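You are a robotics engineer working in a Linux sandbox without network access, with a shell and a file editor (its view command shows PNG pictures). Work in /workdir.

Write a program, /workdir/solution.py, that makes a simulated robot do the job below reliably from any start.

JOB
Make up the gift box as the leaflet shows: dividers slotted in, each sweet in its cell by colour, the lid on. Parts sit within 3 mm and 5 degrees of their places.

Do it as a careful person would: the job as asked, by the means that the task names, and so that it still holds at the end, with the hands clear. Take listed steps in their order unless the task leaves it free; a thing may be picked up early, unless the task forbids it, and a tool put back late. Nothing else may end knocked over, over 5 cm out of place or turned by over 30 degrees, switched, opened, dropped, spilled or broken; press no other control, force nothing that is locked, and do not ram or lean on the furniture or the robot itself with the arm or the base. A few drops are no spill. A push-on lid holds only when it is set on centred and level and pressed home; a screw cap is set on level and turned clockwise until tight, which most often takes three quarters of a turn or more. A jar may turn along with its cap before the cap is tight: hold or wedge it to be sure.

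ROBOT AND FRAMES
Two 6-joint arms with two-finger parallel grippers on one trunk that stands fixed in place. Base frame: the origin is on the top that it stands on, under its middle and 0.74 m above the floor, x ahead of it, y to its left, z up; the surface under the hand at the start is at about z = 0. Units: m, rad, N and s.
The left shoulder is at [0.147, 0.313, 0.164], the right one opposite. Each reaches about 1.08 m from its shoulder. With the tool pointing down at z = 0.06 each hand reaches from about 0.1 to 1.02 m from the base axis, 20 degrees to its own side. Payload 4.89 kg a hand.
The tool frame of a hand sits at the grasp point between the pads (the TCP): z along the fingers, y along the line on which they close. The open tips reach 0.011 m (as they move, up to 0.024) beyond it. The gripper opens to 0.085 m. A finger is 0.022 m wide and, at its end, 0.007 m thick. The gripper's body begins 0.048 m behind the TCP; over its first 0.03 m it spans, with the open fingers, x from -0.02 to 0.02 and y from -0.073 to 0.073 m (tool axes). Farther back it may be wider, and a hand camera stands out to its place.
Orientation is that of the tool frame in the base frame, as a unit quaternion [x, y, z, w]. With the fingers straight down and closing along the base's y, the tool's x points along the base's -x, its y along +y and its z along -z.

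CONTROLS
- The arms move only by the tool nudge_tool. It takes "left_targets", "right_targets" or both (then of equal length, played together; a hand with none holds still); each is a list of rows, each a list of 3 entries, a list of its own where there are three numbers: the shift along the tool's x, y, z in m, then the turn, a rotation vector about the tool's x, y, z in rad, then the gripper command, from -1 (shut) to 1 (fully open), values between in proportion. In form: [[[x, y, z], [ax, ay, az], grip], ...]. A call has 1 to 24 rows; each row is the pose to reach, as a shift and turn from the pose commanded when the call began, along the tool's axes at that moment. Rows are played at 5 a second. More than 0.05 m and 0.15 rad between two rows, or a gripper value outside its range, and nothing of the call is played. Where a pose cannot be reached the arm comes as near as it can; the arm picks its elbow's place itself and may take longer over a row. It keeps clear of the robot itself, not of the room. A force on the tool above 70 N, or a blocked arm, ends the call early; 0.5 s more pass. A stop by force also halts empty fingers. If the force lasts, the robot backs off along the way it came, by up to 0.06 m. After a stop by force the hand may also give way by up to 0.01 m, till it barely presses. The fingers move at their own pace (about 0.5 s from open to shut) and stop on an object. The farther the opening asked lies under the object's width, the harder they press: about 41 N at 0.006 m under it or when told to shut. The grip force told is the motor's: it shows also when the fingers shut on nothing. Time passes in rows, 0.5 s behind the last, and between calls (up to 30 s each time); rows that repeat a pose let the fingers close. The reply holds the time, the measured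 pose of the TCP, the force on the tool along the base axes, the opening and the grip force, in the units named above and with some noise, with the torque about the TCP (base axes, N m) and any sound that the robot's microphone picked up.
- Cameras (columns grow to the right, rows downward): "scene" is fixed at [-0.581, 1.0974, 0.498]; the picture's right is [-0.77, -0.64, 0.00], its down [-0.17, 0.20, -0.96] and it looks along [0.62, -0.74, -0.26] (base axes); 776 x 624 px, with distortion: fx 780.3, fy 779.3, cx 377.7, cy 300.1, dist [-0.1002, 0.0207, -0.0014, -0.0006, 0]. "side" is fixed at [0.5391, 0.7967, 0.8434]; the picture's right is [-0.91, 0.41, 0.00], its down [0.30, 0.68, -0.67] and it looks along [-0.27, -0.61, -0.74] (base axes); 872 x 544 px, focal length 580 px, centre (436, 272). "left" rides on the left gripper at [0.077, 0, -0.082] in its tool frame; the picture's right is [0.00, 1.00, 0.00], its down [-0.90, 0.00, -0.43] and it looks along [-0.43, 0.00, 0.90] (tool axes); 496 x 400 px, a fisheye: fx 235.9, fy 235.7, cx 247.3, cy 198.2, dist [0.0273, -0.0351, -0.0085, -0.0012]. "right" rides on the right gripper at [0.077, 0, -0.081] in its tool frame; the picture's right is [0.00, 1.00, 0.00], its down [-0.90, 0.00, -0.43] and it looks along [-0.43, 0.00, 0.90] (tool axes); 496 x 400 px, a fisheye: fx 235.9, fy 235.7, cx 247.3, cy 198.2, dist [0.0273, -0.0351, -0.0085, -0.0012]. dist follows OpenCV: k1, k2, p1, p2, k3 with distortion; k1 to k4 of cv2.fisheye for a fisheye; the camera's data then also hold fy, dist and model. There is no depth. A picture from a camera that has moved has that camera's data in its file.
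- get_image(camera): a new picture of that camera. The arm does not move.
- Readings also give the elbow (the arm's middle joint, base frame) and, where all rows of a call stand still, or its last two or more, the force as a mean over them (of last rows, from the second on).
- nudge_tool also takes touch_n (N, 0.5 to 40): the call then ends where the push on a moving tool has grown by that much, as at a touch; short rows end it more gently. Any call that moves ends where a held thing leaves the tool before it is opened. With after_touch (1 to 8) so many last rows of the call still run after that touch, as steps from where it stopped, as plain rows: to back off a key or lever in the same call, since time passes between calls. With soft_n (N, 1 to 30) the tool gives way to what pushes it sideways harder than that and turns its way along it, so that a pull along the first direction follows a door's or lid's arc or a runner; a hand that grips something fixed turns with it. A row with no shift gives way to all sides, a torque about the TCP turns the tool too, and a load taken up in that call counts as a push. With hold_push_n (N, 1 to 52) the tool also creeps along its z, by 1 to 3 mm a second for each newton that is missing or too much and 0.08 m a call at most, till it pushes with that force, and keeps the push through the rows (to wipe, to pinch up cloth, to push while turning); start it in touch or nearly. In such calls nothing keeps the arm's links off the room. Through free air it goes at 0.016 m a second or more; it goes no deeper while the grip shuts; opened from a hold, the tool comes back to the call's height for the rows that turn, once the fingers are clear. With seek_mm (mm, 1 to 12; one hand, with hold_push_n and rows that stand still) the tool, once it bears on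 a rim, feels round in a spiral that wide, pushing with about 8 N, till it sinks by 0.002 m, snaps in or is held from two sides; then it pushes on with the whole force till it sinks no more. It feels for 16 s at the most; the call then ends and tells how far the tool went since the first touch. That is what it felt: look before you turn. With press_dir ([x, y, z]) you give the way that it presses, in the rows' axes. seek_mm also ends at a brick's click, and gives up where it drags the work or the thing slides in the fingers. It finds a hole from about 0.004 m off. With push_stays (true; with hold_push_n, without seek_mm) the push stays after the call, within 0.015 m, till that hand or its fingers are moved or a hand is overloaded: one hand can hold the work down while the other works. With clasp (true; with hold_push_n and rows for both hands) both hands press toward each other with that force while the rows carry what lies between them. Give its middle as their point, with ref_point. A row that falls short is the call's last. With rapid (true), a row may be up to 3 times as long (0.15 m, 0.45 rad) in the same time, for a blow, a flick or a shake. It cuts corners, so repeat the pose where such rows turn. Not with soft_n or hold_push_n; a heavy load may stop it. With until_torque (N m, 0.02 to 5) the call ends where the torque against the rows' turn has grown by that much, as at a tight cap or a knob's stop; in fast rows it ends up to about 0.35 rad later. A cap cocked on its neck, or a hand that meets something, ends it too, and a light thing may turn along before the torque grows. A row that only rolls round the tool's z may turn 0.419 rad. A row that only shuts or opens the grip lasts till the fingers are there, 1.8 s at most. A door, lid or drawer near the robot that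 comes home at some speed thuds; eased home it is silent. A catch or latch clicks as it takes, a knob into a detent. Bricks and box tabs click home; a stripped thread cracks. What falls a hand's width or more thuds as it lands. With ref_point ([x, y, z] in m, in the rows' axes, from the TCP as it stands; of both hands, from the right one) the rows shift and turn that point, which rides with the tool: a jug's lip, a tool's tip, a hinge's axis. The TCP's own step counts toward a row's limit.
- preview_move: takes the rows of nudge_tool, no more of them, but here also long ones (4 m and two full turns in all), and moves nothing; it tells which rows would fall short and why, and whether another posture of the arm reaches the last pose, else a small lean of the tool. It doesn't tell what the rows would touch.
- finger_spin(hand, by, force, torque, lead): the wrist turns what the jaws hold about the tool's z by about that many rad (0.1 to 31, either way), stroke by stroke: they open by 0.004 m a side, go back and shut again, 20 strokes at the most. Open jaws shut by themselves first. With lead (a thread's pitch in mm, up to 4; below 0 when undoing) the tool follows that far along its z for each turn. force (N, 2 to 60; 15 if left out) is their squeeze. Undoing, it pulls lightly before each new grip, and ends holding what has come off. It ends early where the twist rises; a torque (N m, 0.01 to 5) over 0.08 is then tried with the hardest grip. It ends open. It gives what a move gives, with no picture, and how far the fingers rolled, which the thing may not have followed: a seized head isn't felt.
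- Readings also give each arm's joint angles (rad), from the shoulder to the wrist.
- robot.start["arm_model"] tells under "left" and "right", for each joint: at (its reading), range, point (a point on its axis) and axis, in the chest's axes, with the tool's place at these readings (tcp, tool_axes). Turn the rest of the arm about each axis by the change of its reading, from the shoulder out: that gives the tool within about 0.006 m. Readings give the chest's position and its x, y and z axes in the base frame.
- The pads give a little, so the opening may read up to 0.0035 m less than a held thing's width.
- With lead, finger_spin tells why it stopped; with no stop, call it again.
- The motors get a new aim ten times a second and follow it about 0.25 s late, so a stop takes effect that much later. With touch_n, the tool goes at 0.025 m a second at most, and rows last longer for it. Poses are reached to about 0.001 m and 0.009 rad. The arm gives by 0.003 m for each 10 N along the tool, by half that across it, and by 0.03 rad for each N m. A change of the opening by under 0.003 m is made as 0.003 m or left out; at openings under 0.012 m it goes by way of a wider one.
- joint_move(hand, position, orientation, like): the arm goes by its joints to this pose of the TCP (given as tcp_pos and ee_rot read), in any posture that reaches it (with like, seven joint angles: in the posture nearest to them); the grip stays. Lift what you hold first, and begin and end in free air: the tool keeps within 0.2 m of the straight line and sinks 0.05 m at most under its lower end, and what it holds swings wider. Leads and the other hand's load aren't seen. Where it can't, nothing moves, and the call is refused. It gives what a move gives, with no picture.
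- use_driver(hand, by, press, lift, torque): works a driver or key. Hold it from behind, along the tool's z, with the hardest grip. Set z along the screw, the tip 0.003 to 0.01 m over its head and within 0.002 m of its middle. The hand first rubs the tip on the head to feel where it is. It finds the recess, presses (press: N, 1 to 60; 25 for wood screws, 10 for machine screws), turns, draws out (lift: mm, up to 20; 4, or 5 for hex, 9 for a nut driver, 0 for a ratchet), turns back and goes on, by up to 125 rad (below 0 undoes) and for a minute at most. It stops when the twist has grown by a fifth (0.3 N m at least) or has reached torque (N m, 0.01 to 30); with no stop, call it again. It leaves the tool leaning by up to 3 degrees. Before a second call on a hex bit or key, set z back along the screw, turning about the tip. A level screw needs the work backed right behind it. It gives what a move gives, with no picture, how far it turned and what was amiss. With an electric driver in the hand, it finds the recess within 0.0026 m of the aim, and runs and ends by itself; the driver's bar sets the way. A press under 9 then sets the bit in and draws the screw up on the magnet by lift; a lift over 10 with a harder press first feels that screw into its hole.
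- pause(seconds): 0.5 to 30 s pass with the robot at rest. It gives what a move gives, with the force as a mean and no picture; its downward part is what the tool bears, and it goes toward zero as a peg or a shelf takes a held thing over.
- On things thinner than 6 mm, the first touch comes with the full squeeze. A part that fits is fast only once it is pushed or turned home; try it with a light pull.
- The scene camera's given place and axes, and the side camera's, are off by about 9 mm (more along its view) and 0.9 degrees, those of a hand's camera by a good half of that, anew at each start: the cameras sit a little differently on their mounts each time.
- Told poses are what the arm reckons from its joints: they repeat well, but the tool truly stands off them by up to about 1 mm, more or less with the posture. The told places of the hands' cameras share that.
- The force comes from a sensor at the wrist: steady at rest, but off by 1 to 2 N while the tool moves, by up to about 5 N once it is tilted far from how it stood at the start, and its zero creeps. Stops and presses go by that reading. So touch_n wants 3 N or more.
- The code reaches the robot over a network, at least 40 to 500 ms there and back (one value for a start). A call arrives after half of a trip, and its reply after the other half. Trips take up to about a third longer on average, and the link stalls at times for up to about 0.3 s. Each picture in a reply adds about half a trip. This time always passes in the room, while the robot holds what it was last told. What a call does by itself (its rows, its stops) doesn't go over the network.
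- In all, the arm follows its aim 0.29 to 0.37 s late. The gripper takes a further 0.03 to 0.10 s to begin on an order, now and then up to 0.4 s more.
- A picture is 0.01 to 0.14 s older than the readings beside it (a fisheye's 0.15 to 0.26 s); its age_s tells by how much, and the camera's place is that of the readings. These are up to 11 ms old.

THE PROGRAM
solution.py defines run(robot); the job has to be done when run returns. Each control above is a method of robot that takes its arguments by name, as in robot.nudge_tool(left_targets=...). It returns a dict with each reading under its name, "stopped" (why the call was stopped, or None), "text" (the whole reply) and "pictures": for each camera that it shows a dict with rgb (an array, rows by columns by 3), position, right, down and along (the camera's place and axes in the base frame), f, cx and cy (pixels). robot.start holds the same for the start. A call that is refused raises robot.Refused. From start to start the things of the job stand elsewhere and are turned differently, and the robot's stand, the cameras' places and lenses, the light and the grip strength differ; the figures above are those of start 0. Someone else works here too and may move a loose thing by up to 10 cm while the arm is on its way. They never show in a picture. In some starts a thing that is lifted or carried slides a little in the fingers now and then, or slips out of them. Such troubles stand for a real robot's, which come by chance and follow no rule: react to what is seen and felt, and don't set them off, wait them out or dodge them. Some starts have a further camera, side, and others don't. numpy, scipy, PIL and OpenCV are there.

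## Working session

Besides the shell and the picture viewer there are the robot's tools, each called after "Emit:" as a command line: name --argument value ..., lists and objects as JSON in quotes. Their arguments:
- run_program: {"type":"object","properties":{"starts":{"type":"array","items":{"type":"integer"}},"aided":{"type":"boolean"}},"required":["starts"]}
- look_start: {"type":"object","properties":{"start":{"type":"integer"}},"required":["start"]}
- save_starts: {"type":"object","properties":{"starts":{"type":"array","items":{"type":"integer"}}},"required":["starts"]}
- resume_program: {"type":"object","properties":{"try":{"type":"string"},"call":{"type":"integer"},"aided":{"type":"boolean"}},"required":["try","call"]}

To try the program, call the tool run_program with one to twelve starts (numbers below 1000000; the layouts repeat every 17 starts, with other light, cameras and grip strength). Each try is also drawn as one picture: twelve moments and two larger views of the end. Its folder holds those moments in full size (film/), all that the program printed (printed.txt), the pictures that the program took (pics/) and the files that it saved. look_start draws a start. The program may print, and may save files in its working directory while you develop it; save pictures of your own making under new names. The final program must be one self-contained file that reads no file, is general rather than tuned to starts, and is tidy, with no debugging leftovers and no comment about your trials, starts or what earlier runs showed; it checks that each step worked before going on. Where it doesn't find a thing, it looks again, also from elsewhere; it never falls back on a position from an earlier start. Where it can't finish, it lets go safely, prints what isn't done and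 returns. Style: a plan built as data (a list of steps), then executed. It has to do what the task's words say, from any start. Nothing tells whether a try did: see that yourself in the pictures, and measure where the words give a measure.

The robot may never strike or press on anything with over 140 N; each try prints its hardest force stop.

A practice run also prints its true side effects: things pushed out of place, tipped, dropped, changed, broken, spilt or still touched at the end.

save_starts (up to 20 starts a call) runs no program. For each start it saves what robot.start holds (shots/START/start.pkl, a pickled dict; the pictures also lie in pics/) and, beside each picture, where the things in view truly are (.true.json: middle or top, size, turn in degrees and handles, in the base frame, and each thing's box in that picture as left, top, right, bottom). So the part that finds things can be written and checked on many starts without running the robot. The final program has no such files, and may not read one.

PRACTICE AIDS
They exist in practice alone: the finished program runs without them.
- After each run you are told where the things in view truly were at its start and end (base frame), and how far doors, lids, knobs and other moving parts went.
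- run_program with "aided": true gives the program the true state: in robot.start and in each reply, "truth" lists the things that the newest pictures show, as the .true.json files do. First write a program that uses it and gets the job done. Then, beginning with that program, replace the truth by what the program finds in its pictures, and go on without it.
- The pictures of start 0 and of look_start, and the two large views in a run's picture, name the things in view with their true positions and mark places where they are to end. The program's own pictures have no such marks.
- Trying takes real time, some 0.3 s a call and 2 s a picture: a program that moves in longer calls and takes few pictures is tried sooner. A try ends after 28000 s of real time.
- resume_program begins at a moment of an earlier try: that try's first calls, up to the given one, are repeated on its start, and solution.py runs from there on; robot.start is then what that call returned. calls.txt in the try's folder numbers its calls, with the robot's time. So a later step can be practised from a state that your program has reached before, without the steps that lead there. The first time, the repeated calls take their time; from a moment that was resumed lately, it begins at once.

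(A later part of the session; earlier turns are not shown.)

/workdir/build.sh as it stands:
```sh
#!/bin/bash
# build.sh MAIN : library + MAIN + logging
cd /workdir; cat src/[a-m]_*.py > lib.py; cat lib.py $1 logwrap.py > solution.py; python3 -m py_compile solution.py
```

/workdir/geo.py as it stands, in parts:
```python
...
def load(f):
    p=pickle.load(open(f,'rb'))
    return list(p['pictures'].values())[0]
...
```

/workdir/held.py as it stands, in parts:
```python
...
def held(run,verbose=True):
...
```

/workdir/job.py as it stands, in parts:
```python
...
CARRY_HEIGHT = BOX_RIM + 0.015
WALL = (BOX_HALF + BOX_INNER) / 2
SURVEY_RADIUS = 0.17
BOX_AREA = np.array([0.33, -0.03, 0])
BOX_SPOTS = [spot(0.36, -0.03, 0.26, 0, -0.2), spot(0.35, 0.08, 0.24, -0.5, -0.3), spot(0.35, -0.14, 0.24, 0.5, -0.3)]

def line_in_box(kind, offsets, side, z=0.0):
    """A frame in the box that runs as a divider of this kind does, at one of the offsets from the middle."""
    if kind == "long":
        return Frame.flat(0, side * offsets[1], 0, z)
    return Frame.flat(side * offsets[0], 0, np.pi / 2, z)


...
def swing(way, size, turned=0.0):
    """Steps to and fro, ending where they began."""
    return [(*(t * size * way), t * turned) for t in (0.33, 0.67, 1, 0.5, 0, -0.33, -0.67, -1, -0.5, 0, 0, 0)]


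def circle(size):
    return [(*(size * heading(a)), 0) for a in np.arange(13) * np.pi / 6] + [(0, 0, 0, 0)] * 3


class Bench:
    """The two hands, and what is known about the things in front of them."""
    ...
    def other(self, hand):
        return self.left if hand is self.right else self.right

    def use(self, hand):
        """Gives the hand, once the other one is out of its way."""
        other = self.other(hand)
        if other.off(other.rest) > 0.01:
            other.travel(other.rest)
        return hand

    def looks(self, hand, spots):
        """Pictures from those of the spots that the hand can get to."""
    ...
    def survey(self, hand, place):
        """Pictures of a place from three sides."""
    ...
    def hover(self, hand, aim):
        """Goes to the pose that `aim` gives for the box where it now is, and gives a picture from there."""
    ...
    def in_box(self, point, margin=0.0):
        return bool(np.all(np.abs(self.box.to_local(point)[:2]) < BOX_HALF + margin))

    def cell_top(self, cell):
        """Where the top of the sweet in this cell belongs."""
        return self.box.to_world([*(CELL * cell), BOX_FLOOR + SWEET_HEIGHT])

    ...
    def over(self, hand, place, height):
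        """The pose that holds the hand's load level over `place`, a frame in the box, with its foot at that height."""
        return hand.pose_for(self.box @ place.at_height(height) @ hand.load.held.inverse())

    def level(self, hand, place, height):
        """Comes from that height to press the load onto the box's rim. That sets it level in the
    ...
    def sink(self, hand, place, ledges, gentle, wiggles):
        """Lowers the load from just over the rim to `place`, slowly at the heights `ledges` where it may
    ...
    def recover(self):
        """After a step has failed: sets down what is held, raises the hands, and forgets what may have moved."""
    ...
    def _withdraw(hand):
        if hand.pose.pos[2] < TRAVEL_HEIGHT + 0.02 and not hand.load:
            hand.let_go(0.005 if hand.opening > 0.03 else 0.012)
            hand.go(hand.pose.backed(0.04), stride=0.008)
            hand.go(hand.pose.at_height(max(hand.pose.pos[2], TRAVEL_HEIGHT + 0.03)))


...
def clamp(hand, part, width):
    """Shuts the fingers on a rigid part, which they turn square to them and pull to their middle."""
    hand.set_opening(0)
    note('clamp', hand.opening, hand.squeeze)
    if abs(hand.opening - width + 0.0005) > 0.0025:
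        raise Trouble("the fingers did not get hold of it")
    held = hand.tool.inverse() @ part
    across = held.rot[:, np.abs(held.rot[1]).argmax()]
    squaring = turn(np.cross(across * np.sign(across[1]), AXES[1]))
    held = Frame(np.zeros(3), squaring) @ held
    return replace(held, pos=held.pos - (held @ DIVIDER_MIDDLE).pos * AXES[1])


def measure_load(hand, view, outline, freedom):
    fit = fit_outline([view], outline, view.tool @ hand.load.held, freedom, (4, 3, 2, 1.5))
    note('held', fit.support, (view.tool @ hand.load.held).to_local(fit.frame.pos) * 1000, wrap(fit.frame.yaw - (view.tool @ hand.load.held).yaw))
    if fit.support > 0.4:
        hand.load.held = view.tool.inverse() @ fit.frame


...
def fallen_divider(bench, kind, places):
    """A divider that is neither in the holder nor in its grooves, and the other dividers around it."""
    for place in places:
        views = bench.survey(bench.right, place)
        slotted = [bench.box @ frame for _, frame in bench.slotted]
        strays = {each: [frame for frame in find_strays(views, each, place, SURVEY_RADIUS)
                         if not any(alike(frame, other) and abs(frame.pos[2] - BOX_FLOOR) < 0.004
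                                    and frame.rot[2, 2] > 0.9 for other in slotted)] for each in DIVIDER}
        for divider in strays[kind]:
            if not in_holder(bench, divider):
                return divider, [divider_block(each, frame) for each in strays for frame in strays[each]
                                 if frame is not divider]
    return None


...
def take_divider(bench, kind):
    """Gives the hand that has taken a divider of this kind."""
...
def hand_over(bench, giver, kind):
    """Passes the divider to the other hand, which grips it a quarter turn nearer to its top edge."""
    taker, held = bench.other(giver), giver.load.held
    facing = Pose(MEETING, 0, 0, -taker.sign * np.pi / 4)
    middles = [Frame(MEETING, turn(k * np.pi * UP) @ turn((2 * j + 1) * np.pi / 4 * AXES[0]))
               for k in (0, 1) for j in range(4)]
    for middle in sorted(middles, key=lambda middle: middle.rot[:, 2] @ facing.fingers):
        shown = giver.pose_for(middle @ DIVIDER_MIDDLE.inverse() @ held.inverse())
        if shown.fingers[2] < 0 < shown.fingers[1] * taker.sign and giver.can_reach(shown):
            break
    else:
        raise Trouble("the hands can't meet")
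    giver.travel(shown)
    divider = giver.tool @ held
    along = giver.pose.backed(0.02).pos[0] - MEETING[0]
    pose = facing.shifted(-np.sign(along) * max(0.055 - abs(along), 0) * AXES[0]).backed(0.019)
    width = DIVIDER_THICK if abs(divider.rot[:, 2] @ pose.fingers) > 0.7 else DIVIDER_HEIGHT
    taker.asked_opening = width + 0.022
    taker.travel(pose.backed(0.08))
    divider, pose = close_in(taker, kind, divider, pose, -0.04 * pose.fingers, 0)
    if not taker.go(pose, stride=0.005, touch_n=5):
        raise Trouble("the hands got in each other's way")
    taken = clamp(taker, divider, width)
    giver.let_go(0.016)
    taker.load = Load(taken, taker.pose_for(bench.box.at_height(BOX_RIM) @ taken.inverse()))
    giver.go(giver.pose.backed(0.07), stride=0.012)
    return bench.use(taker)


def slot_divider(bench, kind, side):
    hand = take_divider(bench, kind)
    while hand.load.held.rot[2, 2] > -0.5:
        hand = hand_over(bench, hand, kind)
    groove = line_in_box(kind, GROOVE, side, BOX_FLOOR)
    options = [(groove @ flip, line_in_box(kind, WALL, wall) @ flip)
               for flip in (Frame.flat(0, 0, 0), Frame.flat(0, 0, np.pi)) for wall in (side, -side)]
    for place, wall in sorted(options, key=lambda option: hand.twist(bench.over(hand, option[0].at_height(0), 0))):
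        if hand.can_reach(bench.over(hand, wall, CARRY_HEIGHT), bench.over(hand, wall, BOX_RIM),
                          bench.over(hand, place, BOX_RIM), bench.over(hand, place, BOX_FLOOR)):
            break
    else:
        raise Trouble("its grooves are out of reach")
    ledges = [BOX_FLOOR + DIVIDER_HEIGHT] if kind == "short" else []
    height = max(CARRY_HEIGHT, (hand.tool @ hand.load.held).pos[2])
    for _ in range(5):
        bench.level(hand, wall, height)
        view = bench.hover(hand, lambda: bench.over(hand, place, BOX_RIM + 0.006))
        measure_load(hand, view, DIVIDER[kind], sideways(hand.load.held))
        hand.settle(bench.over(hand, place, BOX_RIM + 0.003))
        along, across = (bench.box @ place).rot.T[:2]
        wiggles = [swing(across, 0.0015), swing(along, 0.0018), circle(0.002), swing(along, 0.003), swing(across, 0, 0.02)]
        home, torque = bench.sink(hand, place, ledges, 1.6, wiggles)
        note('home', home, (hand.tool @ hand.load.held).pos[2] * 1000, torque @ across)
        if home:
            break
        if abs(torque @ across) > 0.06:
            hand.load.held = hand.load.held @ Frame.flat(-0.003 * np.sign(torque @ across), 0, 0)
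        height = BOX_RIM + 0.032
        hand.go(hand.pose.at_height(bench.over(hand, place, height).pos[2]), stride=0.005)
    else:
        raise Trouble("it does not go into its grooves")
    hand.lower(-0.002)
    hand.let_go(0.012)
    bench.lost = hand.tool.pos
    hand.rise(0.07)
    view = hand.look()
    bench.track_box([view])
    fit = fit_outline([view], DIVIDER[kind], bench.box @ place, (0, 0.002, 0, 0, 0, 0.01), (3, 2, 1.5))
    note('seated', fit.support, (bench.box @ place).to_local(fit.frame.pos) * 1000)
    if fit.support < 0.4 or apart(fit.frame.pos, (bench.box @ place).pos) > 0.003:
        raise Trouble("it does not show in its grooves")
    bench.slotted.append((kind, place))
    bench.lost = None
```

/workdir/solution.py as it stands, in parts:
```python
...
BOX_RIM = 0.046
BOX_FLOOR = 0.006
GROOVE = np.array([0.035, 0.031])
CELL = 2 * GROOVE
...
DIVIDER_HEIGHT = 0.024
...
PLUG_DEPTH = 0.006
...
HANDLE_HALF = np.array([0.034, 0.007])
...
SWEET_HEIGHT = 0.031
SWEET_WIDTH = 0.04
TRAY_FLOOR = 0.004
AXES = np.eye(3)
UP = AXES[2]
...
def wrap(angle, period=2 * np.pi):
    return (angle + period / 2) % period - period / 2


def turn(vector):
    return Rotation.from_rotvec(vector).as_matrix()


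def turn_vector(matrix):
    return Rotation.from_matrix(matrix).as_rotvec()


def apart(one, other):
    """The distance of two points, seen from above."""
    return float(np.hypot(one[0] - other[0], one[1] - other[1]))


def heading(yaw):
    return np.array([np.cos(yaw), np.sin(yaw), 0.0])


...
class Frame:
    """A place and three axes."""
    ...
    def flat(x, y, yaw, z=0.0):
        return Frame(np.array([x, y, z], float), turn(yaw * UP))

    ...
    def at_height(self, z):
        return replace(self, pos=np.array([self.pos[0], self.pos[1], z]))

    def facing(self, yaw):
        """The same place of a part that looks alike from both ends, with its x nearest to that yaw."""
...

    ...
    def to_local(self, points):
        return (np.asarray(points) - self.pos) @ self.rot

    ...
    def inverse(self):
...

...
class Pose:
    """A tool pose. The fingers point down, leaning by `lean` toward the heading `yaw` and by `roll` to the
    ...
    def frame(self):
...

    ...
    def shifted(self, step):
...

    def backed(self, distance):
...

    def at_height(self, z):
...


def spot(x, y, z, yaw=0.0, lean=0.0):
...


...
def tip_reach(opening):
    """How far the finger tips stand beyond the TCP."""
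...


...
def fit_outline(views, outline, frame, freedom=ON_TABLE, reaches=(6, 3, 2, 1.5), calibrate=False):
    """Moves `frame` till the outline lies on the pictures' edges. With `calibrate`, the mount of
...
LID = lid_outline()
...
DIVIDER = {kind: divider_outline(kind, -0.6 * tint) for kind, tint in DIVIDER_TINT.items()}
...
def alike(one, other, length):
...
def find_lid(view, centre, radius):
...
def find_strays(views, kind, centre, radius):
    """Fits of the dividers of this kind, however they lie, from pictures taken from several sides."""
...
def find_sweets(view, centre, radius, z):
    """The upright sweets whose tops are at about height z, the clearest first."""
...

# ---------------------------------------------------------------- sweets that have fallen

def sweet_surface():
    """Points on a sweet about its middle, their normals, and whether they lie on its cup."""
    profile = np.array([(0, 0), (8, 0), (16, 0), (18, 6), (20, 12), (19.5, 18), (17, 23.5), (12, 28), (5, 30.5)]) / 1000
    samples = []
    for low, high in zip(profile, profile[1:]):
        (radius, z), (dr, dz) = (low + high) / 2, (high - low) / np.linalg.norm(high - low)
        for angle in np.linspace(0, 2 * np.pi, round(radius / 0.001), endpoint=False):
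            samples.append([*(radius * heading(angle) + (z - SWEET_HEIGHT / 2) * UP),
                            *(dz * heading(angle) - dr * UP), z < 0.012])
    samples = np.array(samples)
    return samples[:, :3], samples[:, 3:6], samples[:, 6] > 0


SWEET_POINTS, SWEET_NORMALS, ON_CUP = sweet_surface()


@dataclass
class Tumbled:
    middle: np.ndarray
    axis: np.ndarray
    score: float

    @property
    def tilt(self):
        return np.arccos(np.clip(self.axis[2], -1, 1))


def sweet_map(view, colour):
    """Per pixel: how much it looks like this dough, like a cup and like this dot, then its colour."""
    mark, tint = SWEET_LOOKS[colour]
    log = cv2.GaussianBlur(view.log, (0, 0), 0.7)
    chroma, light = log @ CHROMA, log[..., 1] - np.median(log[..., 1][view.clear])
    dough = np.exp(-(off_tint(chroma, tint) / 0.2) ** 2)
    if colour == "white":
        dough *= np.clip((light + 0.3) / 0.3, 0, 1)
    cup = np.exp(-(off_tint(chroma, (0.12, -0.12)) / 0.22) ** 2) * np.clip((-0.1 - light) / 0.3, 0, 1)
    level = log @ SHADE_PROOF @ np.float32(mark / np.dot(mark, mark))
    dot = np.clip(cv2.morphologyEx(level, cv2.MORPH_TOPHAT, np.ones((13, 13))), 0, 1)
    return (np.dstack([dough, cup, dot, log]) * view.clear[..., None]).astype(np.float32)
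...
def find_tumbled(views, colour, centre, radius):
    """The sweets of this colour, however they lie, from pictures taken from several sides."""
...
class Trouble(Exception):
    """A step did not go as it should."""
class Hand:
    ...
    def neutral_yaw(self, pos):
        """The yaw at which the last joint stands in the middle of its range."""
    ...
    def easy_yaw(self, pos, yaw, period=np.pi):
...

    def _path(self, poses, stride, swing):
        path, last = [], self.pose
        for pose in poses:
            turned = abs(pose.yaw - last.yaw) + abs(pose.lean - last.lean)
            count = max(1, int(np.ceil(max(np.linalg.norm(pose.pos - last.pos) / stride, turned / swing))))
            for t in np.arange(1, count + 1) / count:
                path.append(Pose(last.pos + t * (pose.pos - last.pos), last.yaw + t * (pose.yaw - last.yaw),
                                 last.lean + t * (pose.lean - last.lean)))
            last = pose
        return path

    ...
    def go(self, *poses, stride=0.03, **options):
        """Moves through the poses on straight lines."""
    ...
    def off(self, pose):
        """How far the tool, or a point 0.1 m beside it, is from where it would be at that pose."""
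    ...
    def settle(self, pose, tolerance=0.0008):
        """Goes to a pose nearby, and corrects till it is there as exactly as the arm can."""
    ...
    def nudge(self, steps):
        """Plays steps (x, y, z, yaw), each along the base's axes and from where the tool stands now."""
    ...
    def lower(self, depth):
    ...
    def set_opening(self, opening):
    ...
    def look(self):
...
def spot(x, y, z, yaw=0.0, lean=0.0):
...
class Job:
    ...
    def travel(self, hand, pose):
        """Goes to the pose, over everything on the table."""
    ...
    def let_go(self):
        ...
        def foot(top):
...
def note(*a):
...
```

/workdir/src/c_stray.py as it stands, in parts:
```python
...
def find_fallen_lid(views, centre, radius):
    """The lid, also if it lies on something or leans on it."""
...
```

```bash
cd /workdir; python3 - <<'E'
p='src/m_hand.py'; s=open(p).read()
a=s.index('    def route(self, goal):'); b=s.index('    def _path(')
s=s[:a]+'''    def _wide(self, pose):
        return pose.shifted(max(ELBOW_ROOM - apart(pose.pos, self.base), 0) * self.outward(pose.pos))

    def route(self, goal):
        """The poses that lead to the goal: over the things on the table and around the arm's own foot.
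        A hand that leans or carries something turns midway, well in front of the leaflet."""
        start, end = (pose.at_height(max(pose.pos[2], 0 if self.load else TRAVEL_HEIGHT)) for pose in (self.pose, goal))
        turning = abs(start.yaw - end.yaw) > 0.5
        if apart(start.pos, end.pos) < 0.12 and not turning:
            return [start, end, goal]
        midway = np.minimum((self._wide(start).pos + self._wide(end).pos) / 2, [0.32, np.inf, np.inf])
        bulky = self.load or min(start.lean, end.lean) < -0.35
        pivot = [replace(pose, pos=midway) for pose in (start, end) if turning and bulky]
        return [start, *(self._wide(pose) for pose in (start, *pivot, end)), end, goal]

'''+s[b:]
open(p,'w').write(s)

p='job.py'; s=open(p).read()
s=s.replace('''            hand.let_go(0.005 if hand.opening > 0.03 else 0.012)
''','''            if hand.gripping:
                hand.let_go(0.005 if hand.opening > 0.03 else 0.012)
''')
s=s.replace('''    if abs(hand.opening - width + 0.0005) > 0.0025:''','''    if not hand.gripping or not width - 0.0035 < hand.opening < width + 0.002:''')
s=s.replace('''        slotted = [bench.box @ frame for _, frame in bench.slotted]
        strays = {each: [frame for frame in find_strays(views, each, place, SURVEY_RADIUS)
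                         if not any(alike(frame, other) and abs(frame.pos[2] - BOX_FLOOR) < 0.004
                                    and frame.rot[2, 2] > 0.9 for other in slotted)] for each in DIVIDER}
''','''        slotted = [(bench.box @ frame @ DIVIDER_MIDDLE).pos for _, frame in bench.slotted]
        strays = {each: [frame for frame in find_strays(views, each, place, SURVEY_RADIUS)
                         if all(np.linalg.norm((frame @ DIVIDER_MIDDLE).pos - middle) > 0.009 for middle in slotted)]
                  for each in DIVIDER}
''')
s=s.replace('''    pose = facing.shifted(-np.sign(along) * max''','''    pose = facing.shifted((-1 if along > 0 else 1) * max''')
s=s.replace('''    giver.let_go(0.016)
    taker.load = Load(taken, taker.pose_for(bench.box.at_height(BOX_RIM) @ taken.inverse()))
''','''    taker.load = Load(taken, Pose(bench.box.pos + 0.04 * UP, taker.easy_yaw(bench.box.pos, bench.box.yaw + 0.7)))
    giver.let_go(0.016)
''')
s=s.replace('''    hand = take_divider(bench, kind)
    while hand.load.held.rot[2, 2] > -0.5:
        hand = hand_over(bench, hand, kind)
    groove = line_in_box(kind, GROOVE, side, BOX_FLOOR)
    options = [(groove @ flip, line_in_box(kind, WALL, wall) @ flip)
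               for flip in (Frame.flat(0, 0, 0), Frame.flat(0, 0, np.pi)) for wall in (side, -side)]
    for place, wall in sorted(options, key=lambda option: hand.twist(bench.over(hand, option[0].at_height(0), 0))):
        if hand.can_reach(bench.over(hand, wall, CARRY_HEIGHT), bench.over(hand, wall, BOX_RIM),
                          bench.over(hand, place, BOX_RIM), bench.over(hand, place, BOX_FLOOR)):
            break
    else:
        raise Trouble("its grooves are out of reach")
    ledges = [BOX_FLOOR + DIVIDER_HEIGHT] if kind == "short" else []
    height = max(CARRY_HEIGHT, (hand.tool @ hand.load.held).pos[2])
    for _ in range(5):
''','''    ledges = [BOX_FLOOR + DIVIDER_HEIGHT] if kind == "short" else []
    height = max(CARRY_HEIGHT, (hand.tool @ hand.load.held).pos[2])
    for correction in (0.0025, 0.002, 0.0015, 0.0015, 0):
''').replace('def slot_divider(bench, kind, side):','''def choose_places(bench, hand, kind, side):
    """The divider's place in its grooves, and a wall to level it on, turned so that the arm reaches both."""
    groove = line_in_box(kind, GROOVE, side, BOX_FLOOR)
    walls = sorted((line_in_box(kind, WALL, each) for each in (side, -side)), key=lambda wall: (bench.box @ wall).pos[0])
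    for flip in sorted(FLIPS, key=lambda flip: hand.twist(bench.over(hand, groove @ flip, 0))):
        for wall in walls:
            stops = [(wall, CARRY_HEIGHT), (wall, BOX_RIM), (groove, BOX_RIM), (groove, BOX_FLOOR)]
            if hand.can_reach(*(bench.over(hand, place @ flip, height) for place, height in stops)):
                return groove @ flip, wall @ flip
    raise Trouble("its grooves are out of reach")


def work_into_grooves(bench, hand, kind, place, wall):
    """If one end catches on the rim, the torque tells which, and the next try is farther toward the other end."""''')
s=s.replace('''        if home:
            break
        if abs(torque @ across) > 0.06:
            hand.load.held = hand.load.held @ Frame.flat(-0.003 * np.sign''','''        if home:
            return
        if abs(torque @ across) > 0.06:
            hand.load.held = hand.load.held @ Frame.flat(-correction * np.sign''')
s=s.replace('''    else:
        raise Trouble("it does not go into its grooves")
    hand.lower(-0.002)
''','''    raise Trouble("it does not go into its grooves")


def slot_divider(bench, kind, side):
    hand, passes = take_divider(bench, kind), 0
    while hand.load.held.rot[2, 2] > -0.5:
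        if (passes := passes + 1) > 3:
            raise Trouble("it could not be turned upright")
        hand = hand_over(bench, hand, kind)
    place, wall = choose_places(bench, hand, kind, side)
    work_into_grooves(bench, hand, kind, place, wall)
    hand.lower(-0.002)
''')
s=s.replace('SURVEY_RADIUS = 0.17\n','SURVEY_RADIUS = 0.17\nFLIPS = [Frame.flat(0, 0, 0), Frame.flat(0, 0, np.pi)]\n')
s+='''

# ---------------------------------------------------------------- sweets

TRAY_AREA = np.array([0.33, 0.3, 0])
TRAY_SPOTS = [spot(0.36, 0.3, 0.22, 0, -0.3)] + [spot(x, y, 0.11, 0, -0.1) for x, y in (
    (0.33, 0.3), (0.33, 0.18), (0.41, 0.24), (0.41, 0.36), (0.34, 0.43), (0.42, 0.48), (0.25, 0.2))]
SWEET_OPEN = 0.053
SWEET_LIFT = CARRY_HEIGHT - TRAY_FLOOR
CELL_DIAGONAL = np.radians(38.7)
LEANS = (-0.85, 0.35)


def sweet_pose(top, yaw, lean=0.0):
    """The tool's pose with the pads on the widest part of an upright sweet."""
    return Pose(top - 0.0175 * UP, yaw, lean).backed(0.014 + 0.004 * abs(lean))


def spot_sweets(bench, view, centre=TRAY_AREA, radius=0.28):
    """Brings the list of loose sweets up to date, and gives those that this picture shows."""
    seen = [sweet for sweet in find_sweets(view, centre, radius, TRAY_FLOOR + SWEET_HEIGHT)
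            if not bench.in_box(sweet.top, 0.015)]
    bench.loose = seen + [old for old in bench.loose if all(apart(old.top, new.top) > 0.03 for new in seen)]
    return seen


def loose_sweet(bench, colour):
    """A sweet of this colour that stands outside the box: a clear one, and far from the arm's foot."""
    hand = bench.left
    views = bench.looks(hand, TRAY_SPOTS)
    while not (sweets := [sweet for sweet in bench.loose if sweet.colour == colour]):
        view = next(views, None)
        if not view:
            return None
        spot_sweets(bench, view)
    return max(sweets, key=lambda sweet: min(sweet.contrast, 0.6) + apart(sweet.top, hand.base))


def pinch(hand, opening):
    """Closes on a sweet a little more at a time, till it is held, but too lightly to dent."""
    while opening > 0.027:
        hand.set_opening(opening)
        squeeze = hand.squeeze
        note('pinch', opening * 1000, hand.opening * 1000, squeeze)
        if squeeze > 2.2:
            return
        hand.set_opening(opening + 0.005)
        opening -= (3.8 - squeeze) / 2800
    raise Trouble("the fingers missed the sweet")


def best_sweet_pose(bench, top, leans, opening):
    """A pose at an upright sweet that the arm can reach, with room for the hand."""
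    hand, blocks = bench.left, [block for block in bench.blocks() if apart(block.frame.pos, top) > 0.02]
    for lean in leans:
        middle = np.arctan2(*hand.outward(top)[1::-1]) if lean < 0 else hand.neutral_yaw(top)
        poses = [sweet_pose(top, middle + yaw, lean) for yaw in np.radians([0, -20, 20, -40, 40, -60, 60, -80, 80])]
        poses.sort(key=lambda pose: -min(room(pose, opening, blocks) // 0.003, 2))
        for pose in [pose for pose in poses if clear_of_back(pose)][:4]:
            if hand.can_pick(pose, SWEET_LIFT):
                return pose
    return None


def take_sweet(bench, sweet):
    hand = bench.left
    pose = best_sweet_pose(bench, sweet.top, (0, -0.3, -0.5, -0.7), SWEET_OPEN)
    if not pose:
        raise Trouble(f"the {sweet.colour} sweet is out of reach")
    hand.asked_opening = SWEET_OPEN
    hand.travel(pose.shifted(SWEET_LIFT * UP))
    sightings = 0
    for _ in range(2):
        for seen in spot_sweets(bench, hand.look(), sweet.top, 0.12):
            if seen.colour == sweet.colour and apart(seen.top, sweet.top) < 0.012:
                note('sweet', sweet.colour, pose.lean, (seen.top - sweet.top) * 1000, seen.contrast)
                sweet, pose, sightings = seen, sweet_pose(seen.top, pose.yaw, pose.lean), sightings + 1
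        hand.settle(pose.shifted(0.04 * UP), 0.0012)
    bench.loose = [other for other in bench.loose if apart(other.top, sweet.top) > 0.02]
    if not sightings:
        raise Trouble(f"the {sweet.colour} sweet is not where it was seen")
    if not hand.go(pose, stride=0.003, touch_n=3) and hand.pose.pos[2] > pose.pos[2] + 0.008:
        raise Trouble(f"something is in the way to the {sweet.colour} sweet")
    pinch(hand, SWEET_WIDTH - 0.0013)
    hand.load = Load(hand.tool.inverse() @ Frame.flat(*sweet.top[:2], 0), hand.pose)
    bench.vacated.append(sweet.top)
    hand.go(hand.pose.shifted(SWEET_LIFT * UP), stride=0.01)


def set_down(hand, pose):
    """Lowers the held sweet to about that pose, till it stands, and lets it go."""
    hand.settle(pose.shifted(0.03 * UP), 0.001)
    hand.tare()
    if not hand.go(pose.shifted(0.011 * UP), stride=0.002, touch_n=3):
        raise Trouble("something is in the sweet's way")
    hand.lower(0)
    hand.press_down(1.3, pose.pos[2] - 0.003, 0.0012)
    note('down', (hand.pose.pos - pose.pos) * 1000, hand.push, hand.opening, hand.squeeze)
    hand.let_go(0.004)
    hand.rise(0.05)


def set_on_tray(bench, lean):
    """Sets the held sweet where another has stood, with the tool at this lean, and gives its top."""
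    hand = bench.left
    free = [top for top in bench.vacated if all(apart(top, other.top) > 0.05 for other in bench.loose)]
    for top in sorted(free, key=lambda top: -apart(top, hand.base))[:4]:
        pose = best_sweet_pose(bench, top, [lean], SWEET_WIDTH + 0.004)
        if pose:
            hand.travel(pose.shifted((SWEET_LIFT + 0.005) * UP))
            set_down(hand, pose.shifted(0.002 * UP))
            return top
    raise Trouble("there is no free place on the tray")


def drag(bench, top, step):
    """Lays the finger tips lightly on a sweet's top and draws it along. False if no top is at that height."""
    hand = bench.left
    hand.asked_opening = 0.014
    pose = Pose(top + tip_reach(0.014) * UP, hand.easy_yaw(top, bench.box.yaw, np.pi / 2))
    hand.travel(pose.shifted(0.02 * UP))
    hand.settle(pose.shifted(0.012 * UP))
    hand.tare()
    touched = hand.go(pose.shifted(0.004 * UP), stride=0.001, touch_n=3) and hand.press_down(1.5, pose.pos[2] - 0.006, 0.0006)
    note('drag', touched, (hand.pose.pos - pose.pos) * 1000, hand.push, step * 1000)
    if touched:
        hand.nudge([(*(t * step[:2]), 0, 0) for t in (0.15, 0.3, 0.45, 0.6, 0.8, 1, 1, 1)])
    hand.rise(0.04)
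    return touched


def look_into(bench, colour, cell):
    """The top of the sweet of this colour that stands in the cell, if there is one."""
    hand = bench.left
    for turned in (0, 1.2, -1.2):
        def aim():
            top = bench.cell_top(cell)
            way = top - bench.box.pos + 0.02 * heading(hand.neutral_yaw(top))
            return Pose(top + 0.055 * UP, hand.easy_yaw(top, np.arctan2(way[1], way[0]), 2 * np.pi) * 0.5
                        + hand.neutral_yaw(top) * 0.5 + turned)

        hand.asked_opening = SWEET_OPEN
        view = bench.hover(hand, aim)
        for sweet in find_sweets(view, bench.cell_top(cell), 0.022, BOX_FLOOR + SWEET_HEIGHT):
            note('in cell', sweet.colour, cell, bench.box.rot.T @ (sweet.top - bench.cell_top(cell)) * 1000, sweet.contrast)
            if sweet.colour == colour:
                return sweet.top
    return None


def centre_sweet(bench, colour, cell):
    """Draws the sweet in this cell to the cell's middle. False if no sweet of this colour stands there."""
    for tolerance in (0.0016, 0.0018, 0.002, 0.0022):
        top = look_into(bench, colour, cell)
        if top is not None and apart(top, bench.cell_top(cell)) < tolerance:
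            return True
        if top is None or not drag(bench, top, bench.cell_top(cell) - top):
            break
    return False


def fallen_sweet(bench, colour, places):
    """A sweet of this colour that has tipped over or stands in the box, but not in a cell that is done."""
    for place in places:
        views = bench.survey(bench.left, place)
        for view in views:
            spot_sweets(bench, view)
        done = [bench.cell_top(cell) - SWEET_HEIGHT / 2 * UP for cell, right in bench.filled.items() if right]
        for sweet in find_tumbled(views, colour, place, SURVEY_RADIUS):
            note('tumbled', sweet.score, sweet.tilt, sweet.middle * 1000) if sweet.score > 0.5 else None
            astray = sweet.tilt > 0.4 or bench.in_box(sweet.middle)
            if sweet.score > 0.58 and astray and all(np.linalg.norm(sweet.middle - other) > 0.016 for other in done):
                bench.loose = [other for other in bench.loose if apart(other.top, sweet.middle) > 0.03]
                return sweet
    return None


def righting_grips(bench, sweet):
    """Ways to take a fallen sweet, the best first: the room for the hand, the pose, the opening,
    and the lean at which the sweet will be nearest to upright."""
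    hand, blocks, ways = bench.left, bench.blocks(), []
    yaws = hand.neutral_yaw(sweet.middle) + np.radians(np.arange(-150, 151, 6))
    leans = (0,) if bench.in_box(sweet.middle) else (0, LEANS[1], -0.4, -0.8)
    for yaw, lean, (opening, back, cost) in product(yaws, leans, ((0.054, 0.016, 0), (0.046, 0.016, 0.2), (0.05, 0.028, 0.6))):
        pose = Pose(sweet.middle, yaw, lean).backed(back)
        final = np.clip(lean + np.arctan2(sweet.axis @ heading(yaw), sweet.axis[2]), *LEANS)
        tilt = np.arccos(np.clip((turn((lean - final) * heading(yaw + np.pi / 2)) @ sweet.axis)[2], -1, 1))
        gap = room(pose, opening, blocks)
        cost += max(tilt, 0.3) + 1500 * max(0.0015 - gap, 0) + 0.1 * (hand.twist(pose) + abs(lean))
        ways.append((cost, gap, pose, opening, final))
    return [way[1:] for way in sorted(ways, key=lambda way: way[0])]


def stand_up(bench, colour, places):
    """Brings a fallen sweet of this colour back onto the tray, upright."""
    hand, drags = bench.left, 0
    for _ in range(7):
        sweet = fallen_sweet(bench, colour, places)
        if not sweet:
            return
        bench.lost, ways = sweet.middle, righting_grips(bench, sweet)
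        middle = bench.cell_top(np.rint(bench.box.to_local(sweet.middle)[:2] / CELL))
        on_floor = bench.in_box(sweet.middle) and sweet.middle[2] < BOX_FLOOR + 0.024
        if on_floor and apart(sweet.middle, middle) > 0.003 and drags < 2:
            drags += 1
            drag(bench, sweet.middle + (SWEET_HEIGHT / 2 + 0.004 * np.sin(sweet.tilt)) * UP, middle - sweet.middle)
            places = [middle]
            continue
        way = next((way for way in ways[:40] if hand.can_pick(way[1], SWEET_LIFT)), None)
        if not way:
            raise Trouble(f"the fallen {colour} sweet is out of reach")
        gap, pose, hand.asked_opening, final = way
        note('righting', gap, pose.angles, hand.asked_opening, final)
        hand.travel(pose.shifted(0.05 * UP))
        hand.settle(pose.shifted(0.035 * UP))
        if not hand.go(pose, stride=0.002, touch_n=3):
            hand.lower(-0.002)
        note('reached', (hand.pose.pos - pose.pos) * 1000)
        pinch(hand, SWEET_WIDTH)
        hand.load = Load(hand.tool.inverse() @ Frame.flat(*sweet.middle[:2], 0), hand.pose)
        hand.go(hand.pose.shifted(max(CARRY_HEIGHT + 0.022 - sweet.middle[2], 0.03) * UP), stride=0.008)
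        bench.lost = set_on_tray(bench, final)
        places, drags = [bench.lost], 0
    raise Trouble(f"the fallen {colour} sweet could not be stood up")


def put_in_cell(bench, cell):
    """The fingers go in along a diagonal of the cell, where there is room for them."""
    hand = bench.left
    middle = bench.cell_top(cell)
    turns = [np.pi / 2 + side * CELL_DIAGONAL + k * np.pi for side in (1, -1) for k in (0, 1)]

    def aim(turned):
        top = bench.cell_top(cell)
        return sweet_pose(top, hand.easy_yaw(top, bench.box.yaw + turned, 2 * np.pi))

    turns.sort(key=lambda turned: hand.twist(aim(turned)) - 15 * heading(aim(turned).yaw) @ (middle - bench.box.pos))
    lift = CARRY_HEIGHT - BOX_FLOOR
    turned = next((turned for turned in turns if hand.can_pick(aim(turned), lift)), None)
    if turned is None:
        raise Trouble("the cell is out of reach")
    bench.filled[cell] = False
    bench.hover(hand, lambda: aim(turned).shifted(lift * UP))
    set_down(hand, aim(turned))


def fill_cell(bench, colour, cell):
    """Sees to it that a sweet of this colour stands in the middle of the cell."""
    hand = bench.use(bench.left)
    if cell in bench.filled:
        bench.filled[cell] = centre_sweet(bench, colour, cell)
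        if bench.filled[cell]:
            bench.lost = None
            return
    if bench.lost is not None or cell in bench.filled:
        stand_up(bench, colour, [place for place in (bench.lost, bench.box.pos) if place is not None])
        bench.lost = None
    sweet = loose_sweet(bench, colour)
    if not sweet:
        stand_up(bench, colour, [TRAY_AREA, (TRAY_AREA + bench.box.pos) / 2, bench.box.pos])
        raise Trouble(f"no {colour} sweet stood on the tray")
    take_sweet(bench, sweet)
    if abs(hand.pose.lean) > 0.1:
        take_sweet(bench, replace(sweet, top=set_on_tray(bench, hand.pose.lean)))
        if abs(hand.pose.lean) > 0.1:
            raise Trouble("the sweet can't be taken from straight above")
    put_in_cell(bench, cell)
    bench.filled[cell] = centre_sweet(bench, colour, cell)
    if not bench.filled[cell]:
        raise Trouble("the sweet does not stand in the middle of its cell")


# ---------------------------------------------------------------- the lid

LID_AREA = np.array([0.5, -0.35, 0])
LID_SPOTS = [spot(0.5, -0.38, 0.28), spot(0.42, -0.3, 0.22, -0.5), spot(0.45, -0.48, 0.22, 0.5)]
LID_GRIP = spot(0, 0, 0.0355).frame
LID_HOME = Frame.flat(0, 0, 0, BOX_RIM - PLUG_DEPTH)


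def take_lid(bench):
    hand, fit = bench.right, None
    if bench.lost is not None:
        fit = find_fallen_lid(bench.survey(hand, bench.lost), bench.lost, SURVEY_RADIUS)
    fit = fit or next(filter(None, (find_lid(view, LID_AREA, 0.25) for view in bench.looks(hand, LID_SPOTS))), None)
    if not fit:
        bench.lost = bench.box.pos
        raise Trouble("the lid was not found")
    lid = fit.frame.facing(hand.easy_yaw(fit.frame.pos, fit.frame.yaw))
    hand.asked_opening = 0.036
    hand.travel(hand.pose_for(lid @ LID_GRIP).backed(0.075))
    for _ in range(2):
        fit = fit_outline([hand.look()], LID, lid)
        note('lid', fit.support, lid.to_local(fit.frame.pos) * 1000, wrap(fit.frame.yaw - lid.yaw), lid.pos[2], lid.rot[2])
        if fit.support < 0.5:
            raise Trouble("the lid is not where it was seen")
        lid = fit.frame
        hand.settle(hand.pose_for(lid @ LID_GRIP).backed(0.03))
    pose = hand.pose_for(lid @ LID_GRIP)
    if not hand.go(pose, stride=0.003, touch_n=5) and hand.off(pose) > 0.006:
        raise Trouble("something is in the way to the lid's handle")
    hand.load = Load(clamp(hand, lid, 2 * HANDLE_HALF[1]), hand.pose)
    height = max(CARRY_HEIGHT, lid.pos[2] + 0.03)
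    hand.go(hand.pose.shifted((height - lid.pos[2]) * UP), stride=0.01)
    hand.go(hand.pose.shifted(min(0.35 - lid.pos[0], 0) * AXES[0] * (not bench.in_box(lid.pos))))
    return height


def put_lid_on(bench):
    hand = bench.use(bench.right)
    if bench.lost is None:
        bench.hover(hand, lambda: Pose(bench.box.pos + TRAVEL_HEIGHT * UP, hand.easy_yaw(bench.box.pos, bench.box.yaw)))
    height = take_lid(bench)
    place = min((LID_HOME @ flip for flip in FLIPS), key=lambda place: hand.twist(bench.over(hand, place, 0)))
    still = np.zeros(3)
    wiggles = [circle(0.001), swing(still, 0, 0.012), circle(0.002), swing(still, 0, 0.025), circle(0.003)]
    for _ in range(4):
        bench.level(hand, place @ Frame.flat(0, 0, 0.07), height)
        view = bench.hover(hand, lambda: bench.over(hand, place, BOX_RIM + 0.025))
        measure_load(hand, view, LID, (0.003, 0.002, 0, 0, 0, 0.02))
        hand.settle(bench.over(hand, place, BOX_RIM + 0.003))
        if bench.sink(hand, place, [], 4, wiggles)[0]:
            break
        height = CARRY_HEIGHT
        hand.rise(0.02)
    else:
        raise Trouble("it does not go into the box")
    hand.press_down(20, hand.pose.pos[2] - 0.004, 0.001)
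    note('pressed', hand.push, (hand.tool @ hand.load.held).pos[2] * 1000)
    hand.lower(-0.006)
    hand.let_go(0.02)
    bench.lost = hand.tool.pos
    hand.rise(0.06)
    view = hand.look()
    fit = fit_outline([view], LID, bench.box @ place, (0.003, 0.003, 0.002, 0.01, 0.01, 0.02))
    miss = (bench.box @ place).inverse() @ fit.frame
    note('lid on', fit.support, miss.pos * 1000, turn_vector(miss.rot))
    if fit.support < 0.5 or np.linalg.norm(miss.pos) > 0.004 or np.linalg.norm(turn_vector(miss.rot)) > 0.035:
        raise Trouble("it does not sit level on the box")
    bench.lost = None


# ---------------------------------------------------------------- the plan

LEAFLET = [["pink", "green", "purple"],
           ["white", "yellow", "white"],
           ["purple", "green", "pink"]]
CELLS = [(f"the {colour} sweet in row {row + 1}, cell {column + 1}", (colour, (column - 1, 1 - row)))
         for row, colours in enumerate(LEAFLET) for column, colour in enumerate(colours)]

PLAN = [("clear the hands", clear_hands, ()),
        *[(f"look at the box with the {side} hand", calibrate, (side,)) for side in ("left", "right")],
        *[(f"slot in the {which} {kind} divider", slot_divider, (kind, side))
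          for kind in ("long", "short") for which, side in (("first", 1), ("second", -1))],
        *[(f"put {what}", fill_cell, arguments) for what, arguments in CELLS],
        *[(f"check {what}", fill_cell, arguments) for what, arguments in CELLS],
        ("put the lid on", put_lid_on, ()),
        ("clear the hands", clear_hands, ())]
TRIES = 8


def carry_out(bench, name, action, arguments):
    """Tries a step till it works. False if it never does."""
    for _ in range(TRIES):
        try:
            note('STEP', name)
            action(bench, *arguments)
            return True
        except Trouble as trouble:
            print(f"{name}: {trouble}")
            note('TROUBLE', str(trouble))
            bench.recover()
    return False


def run(robot):
    bench = Bench(robot)
    for index, step in enumerate(PLAN):
        if not carry_out(bench, *step):
            carry_out(bench, *PLAN[-1])
            print("Not done: " + "; ".join(name for name, _, _ in PLAN[index:-1]))
            return
    print("The gift box is made up.")
'''
open(p,'w').write(s)
E
./build.sh job.py; python3 -m pyflakes solution.py 2>/dev/null | head
```

```text
(no output)
```

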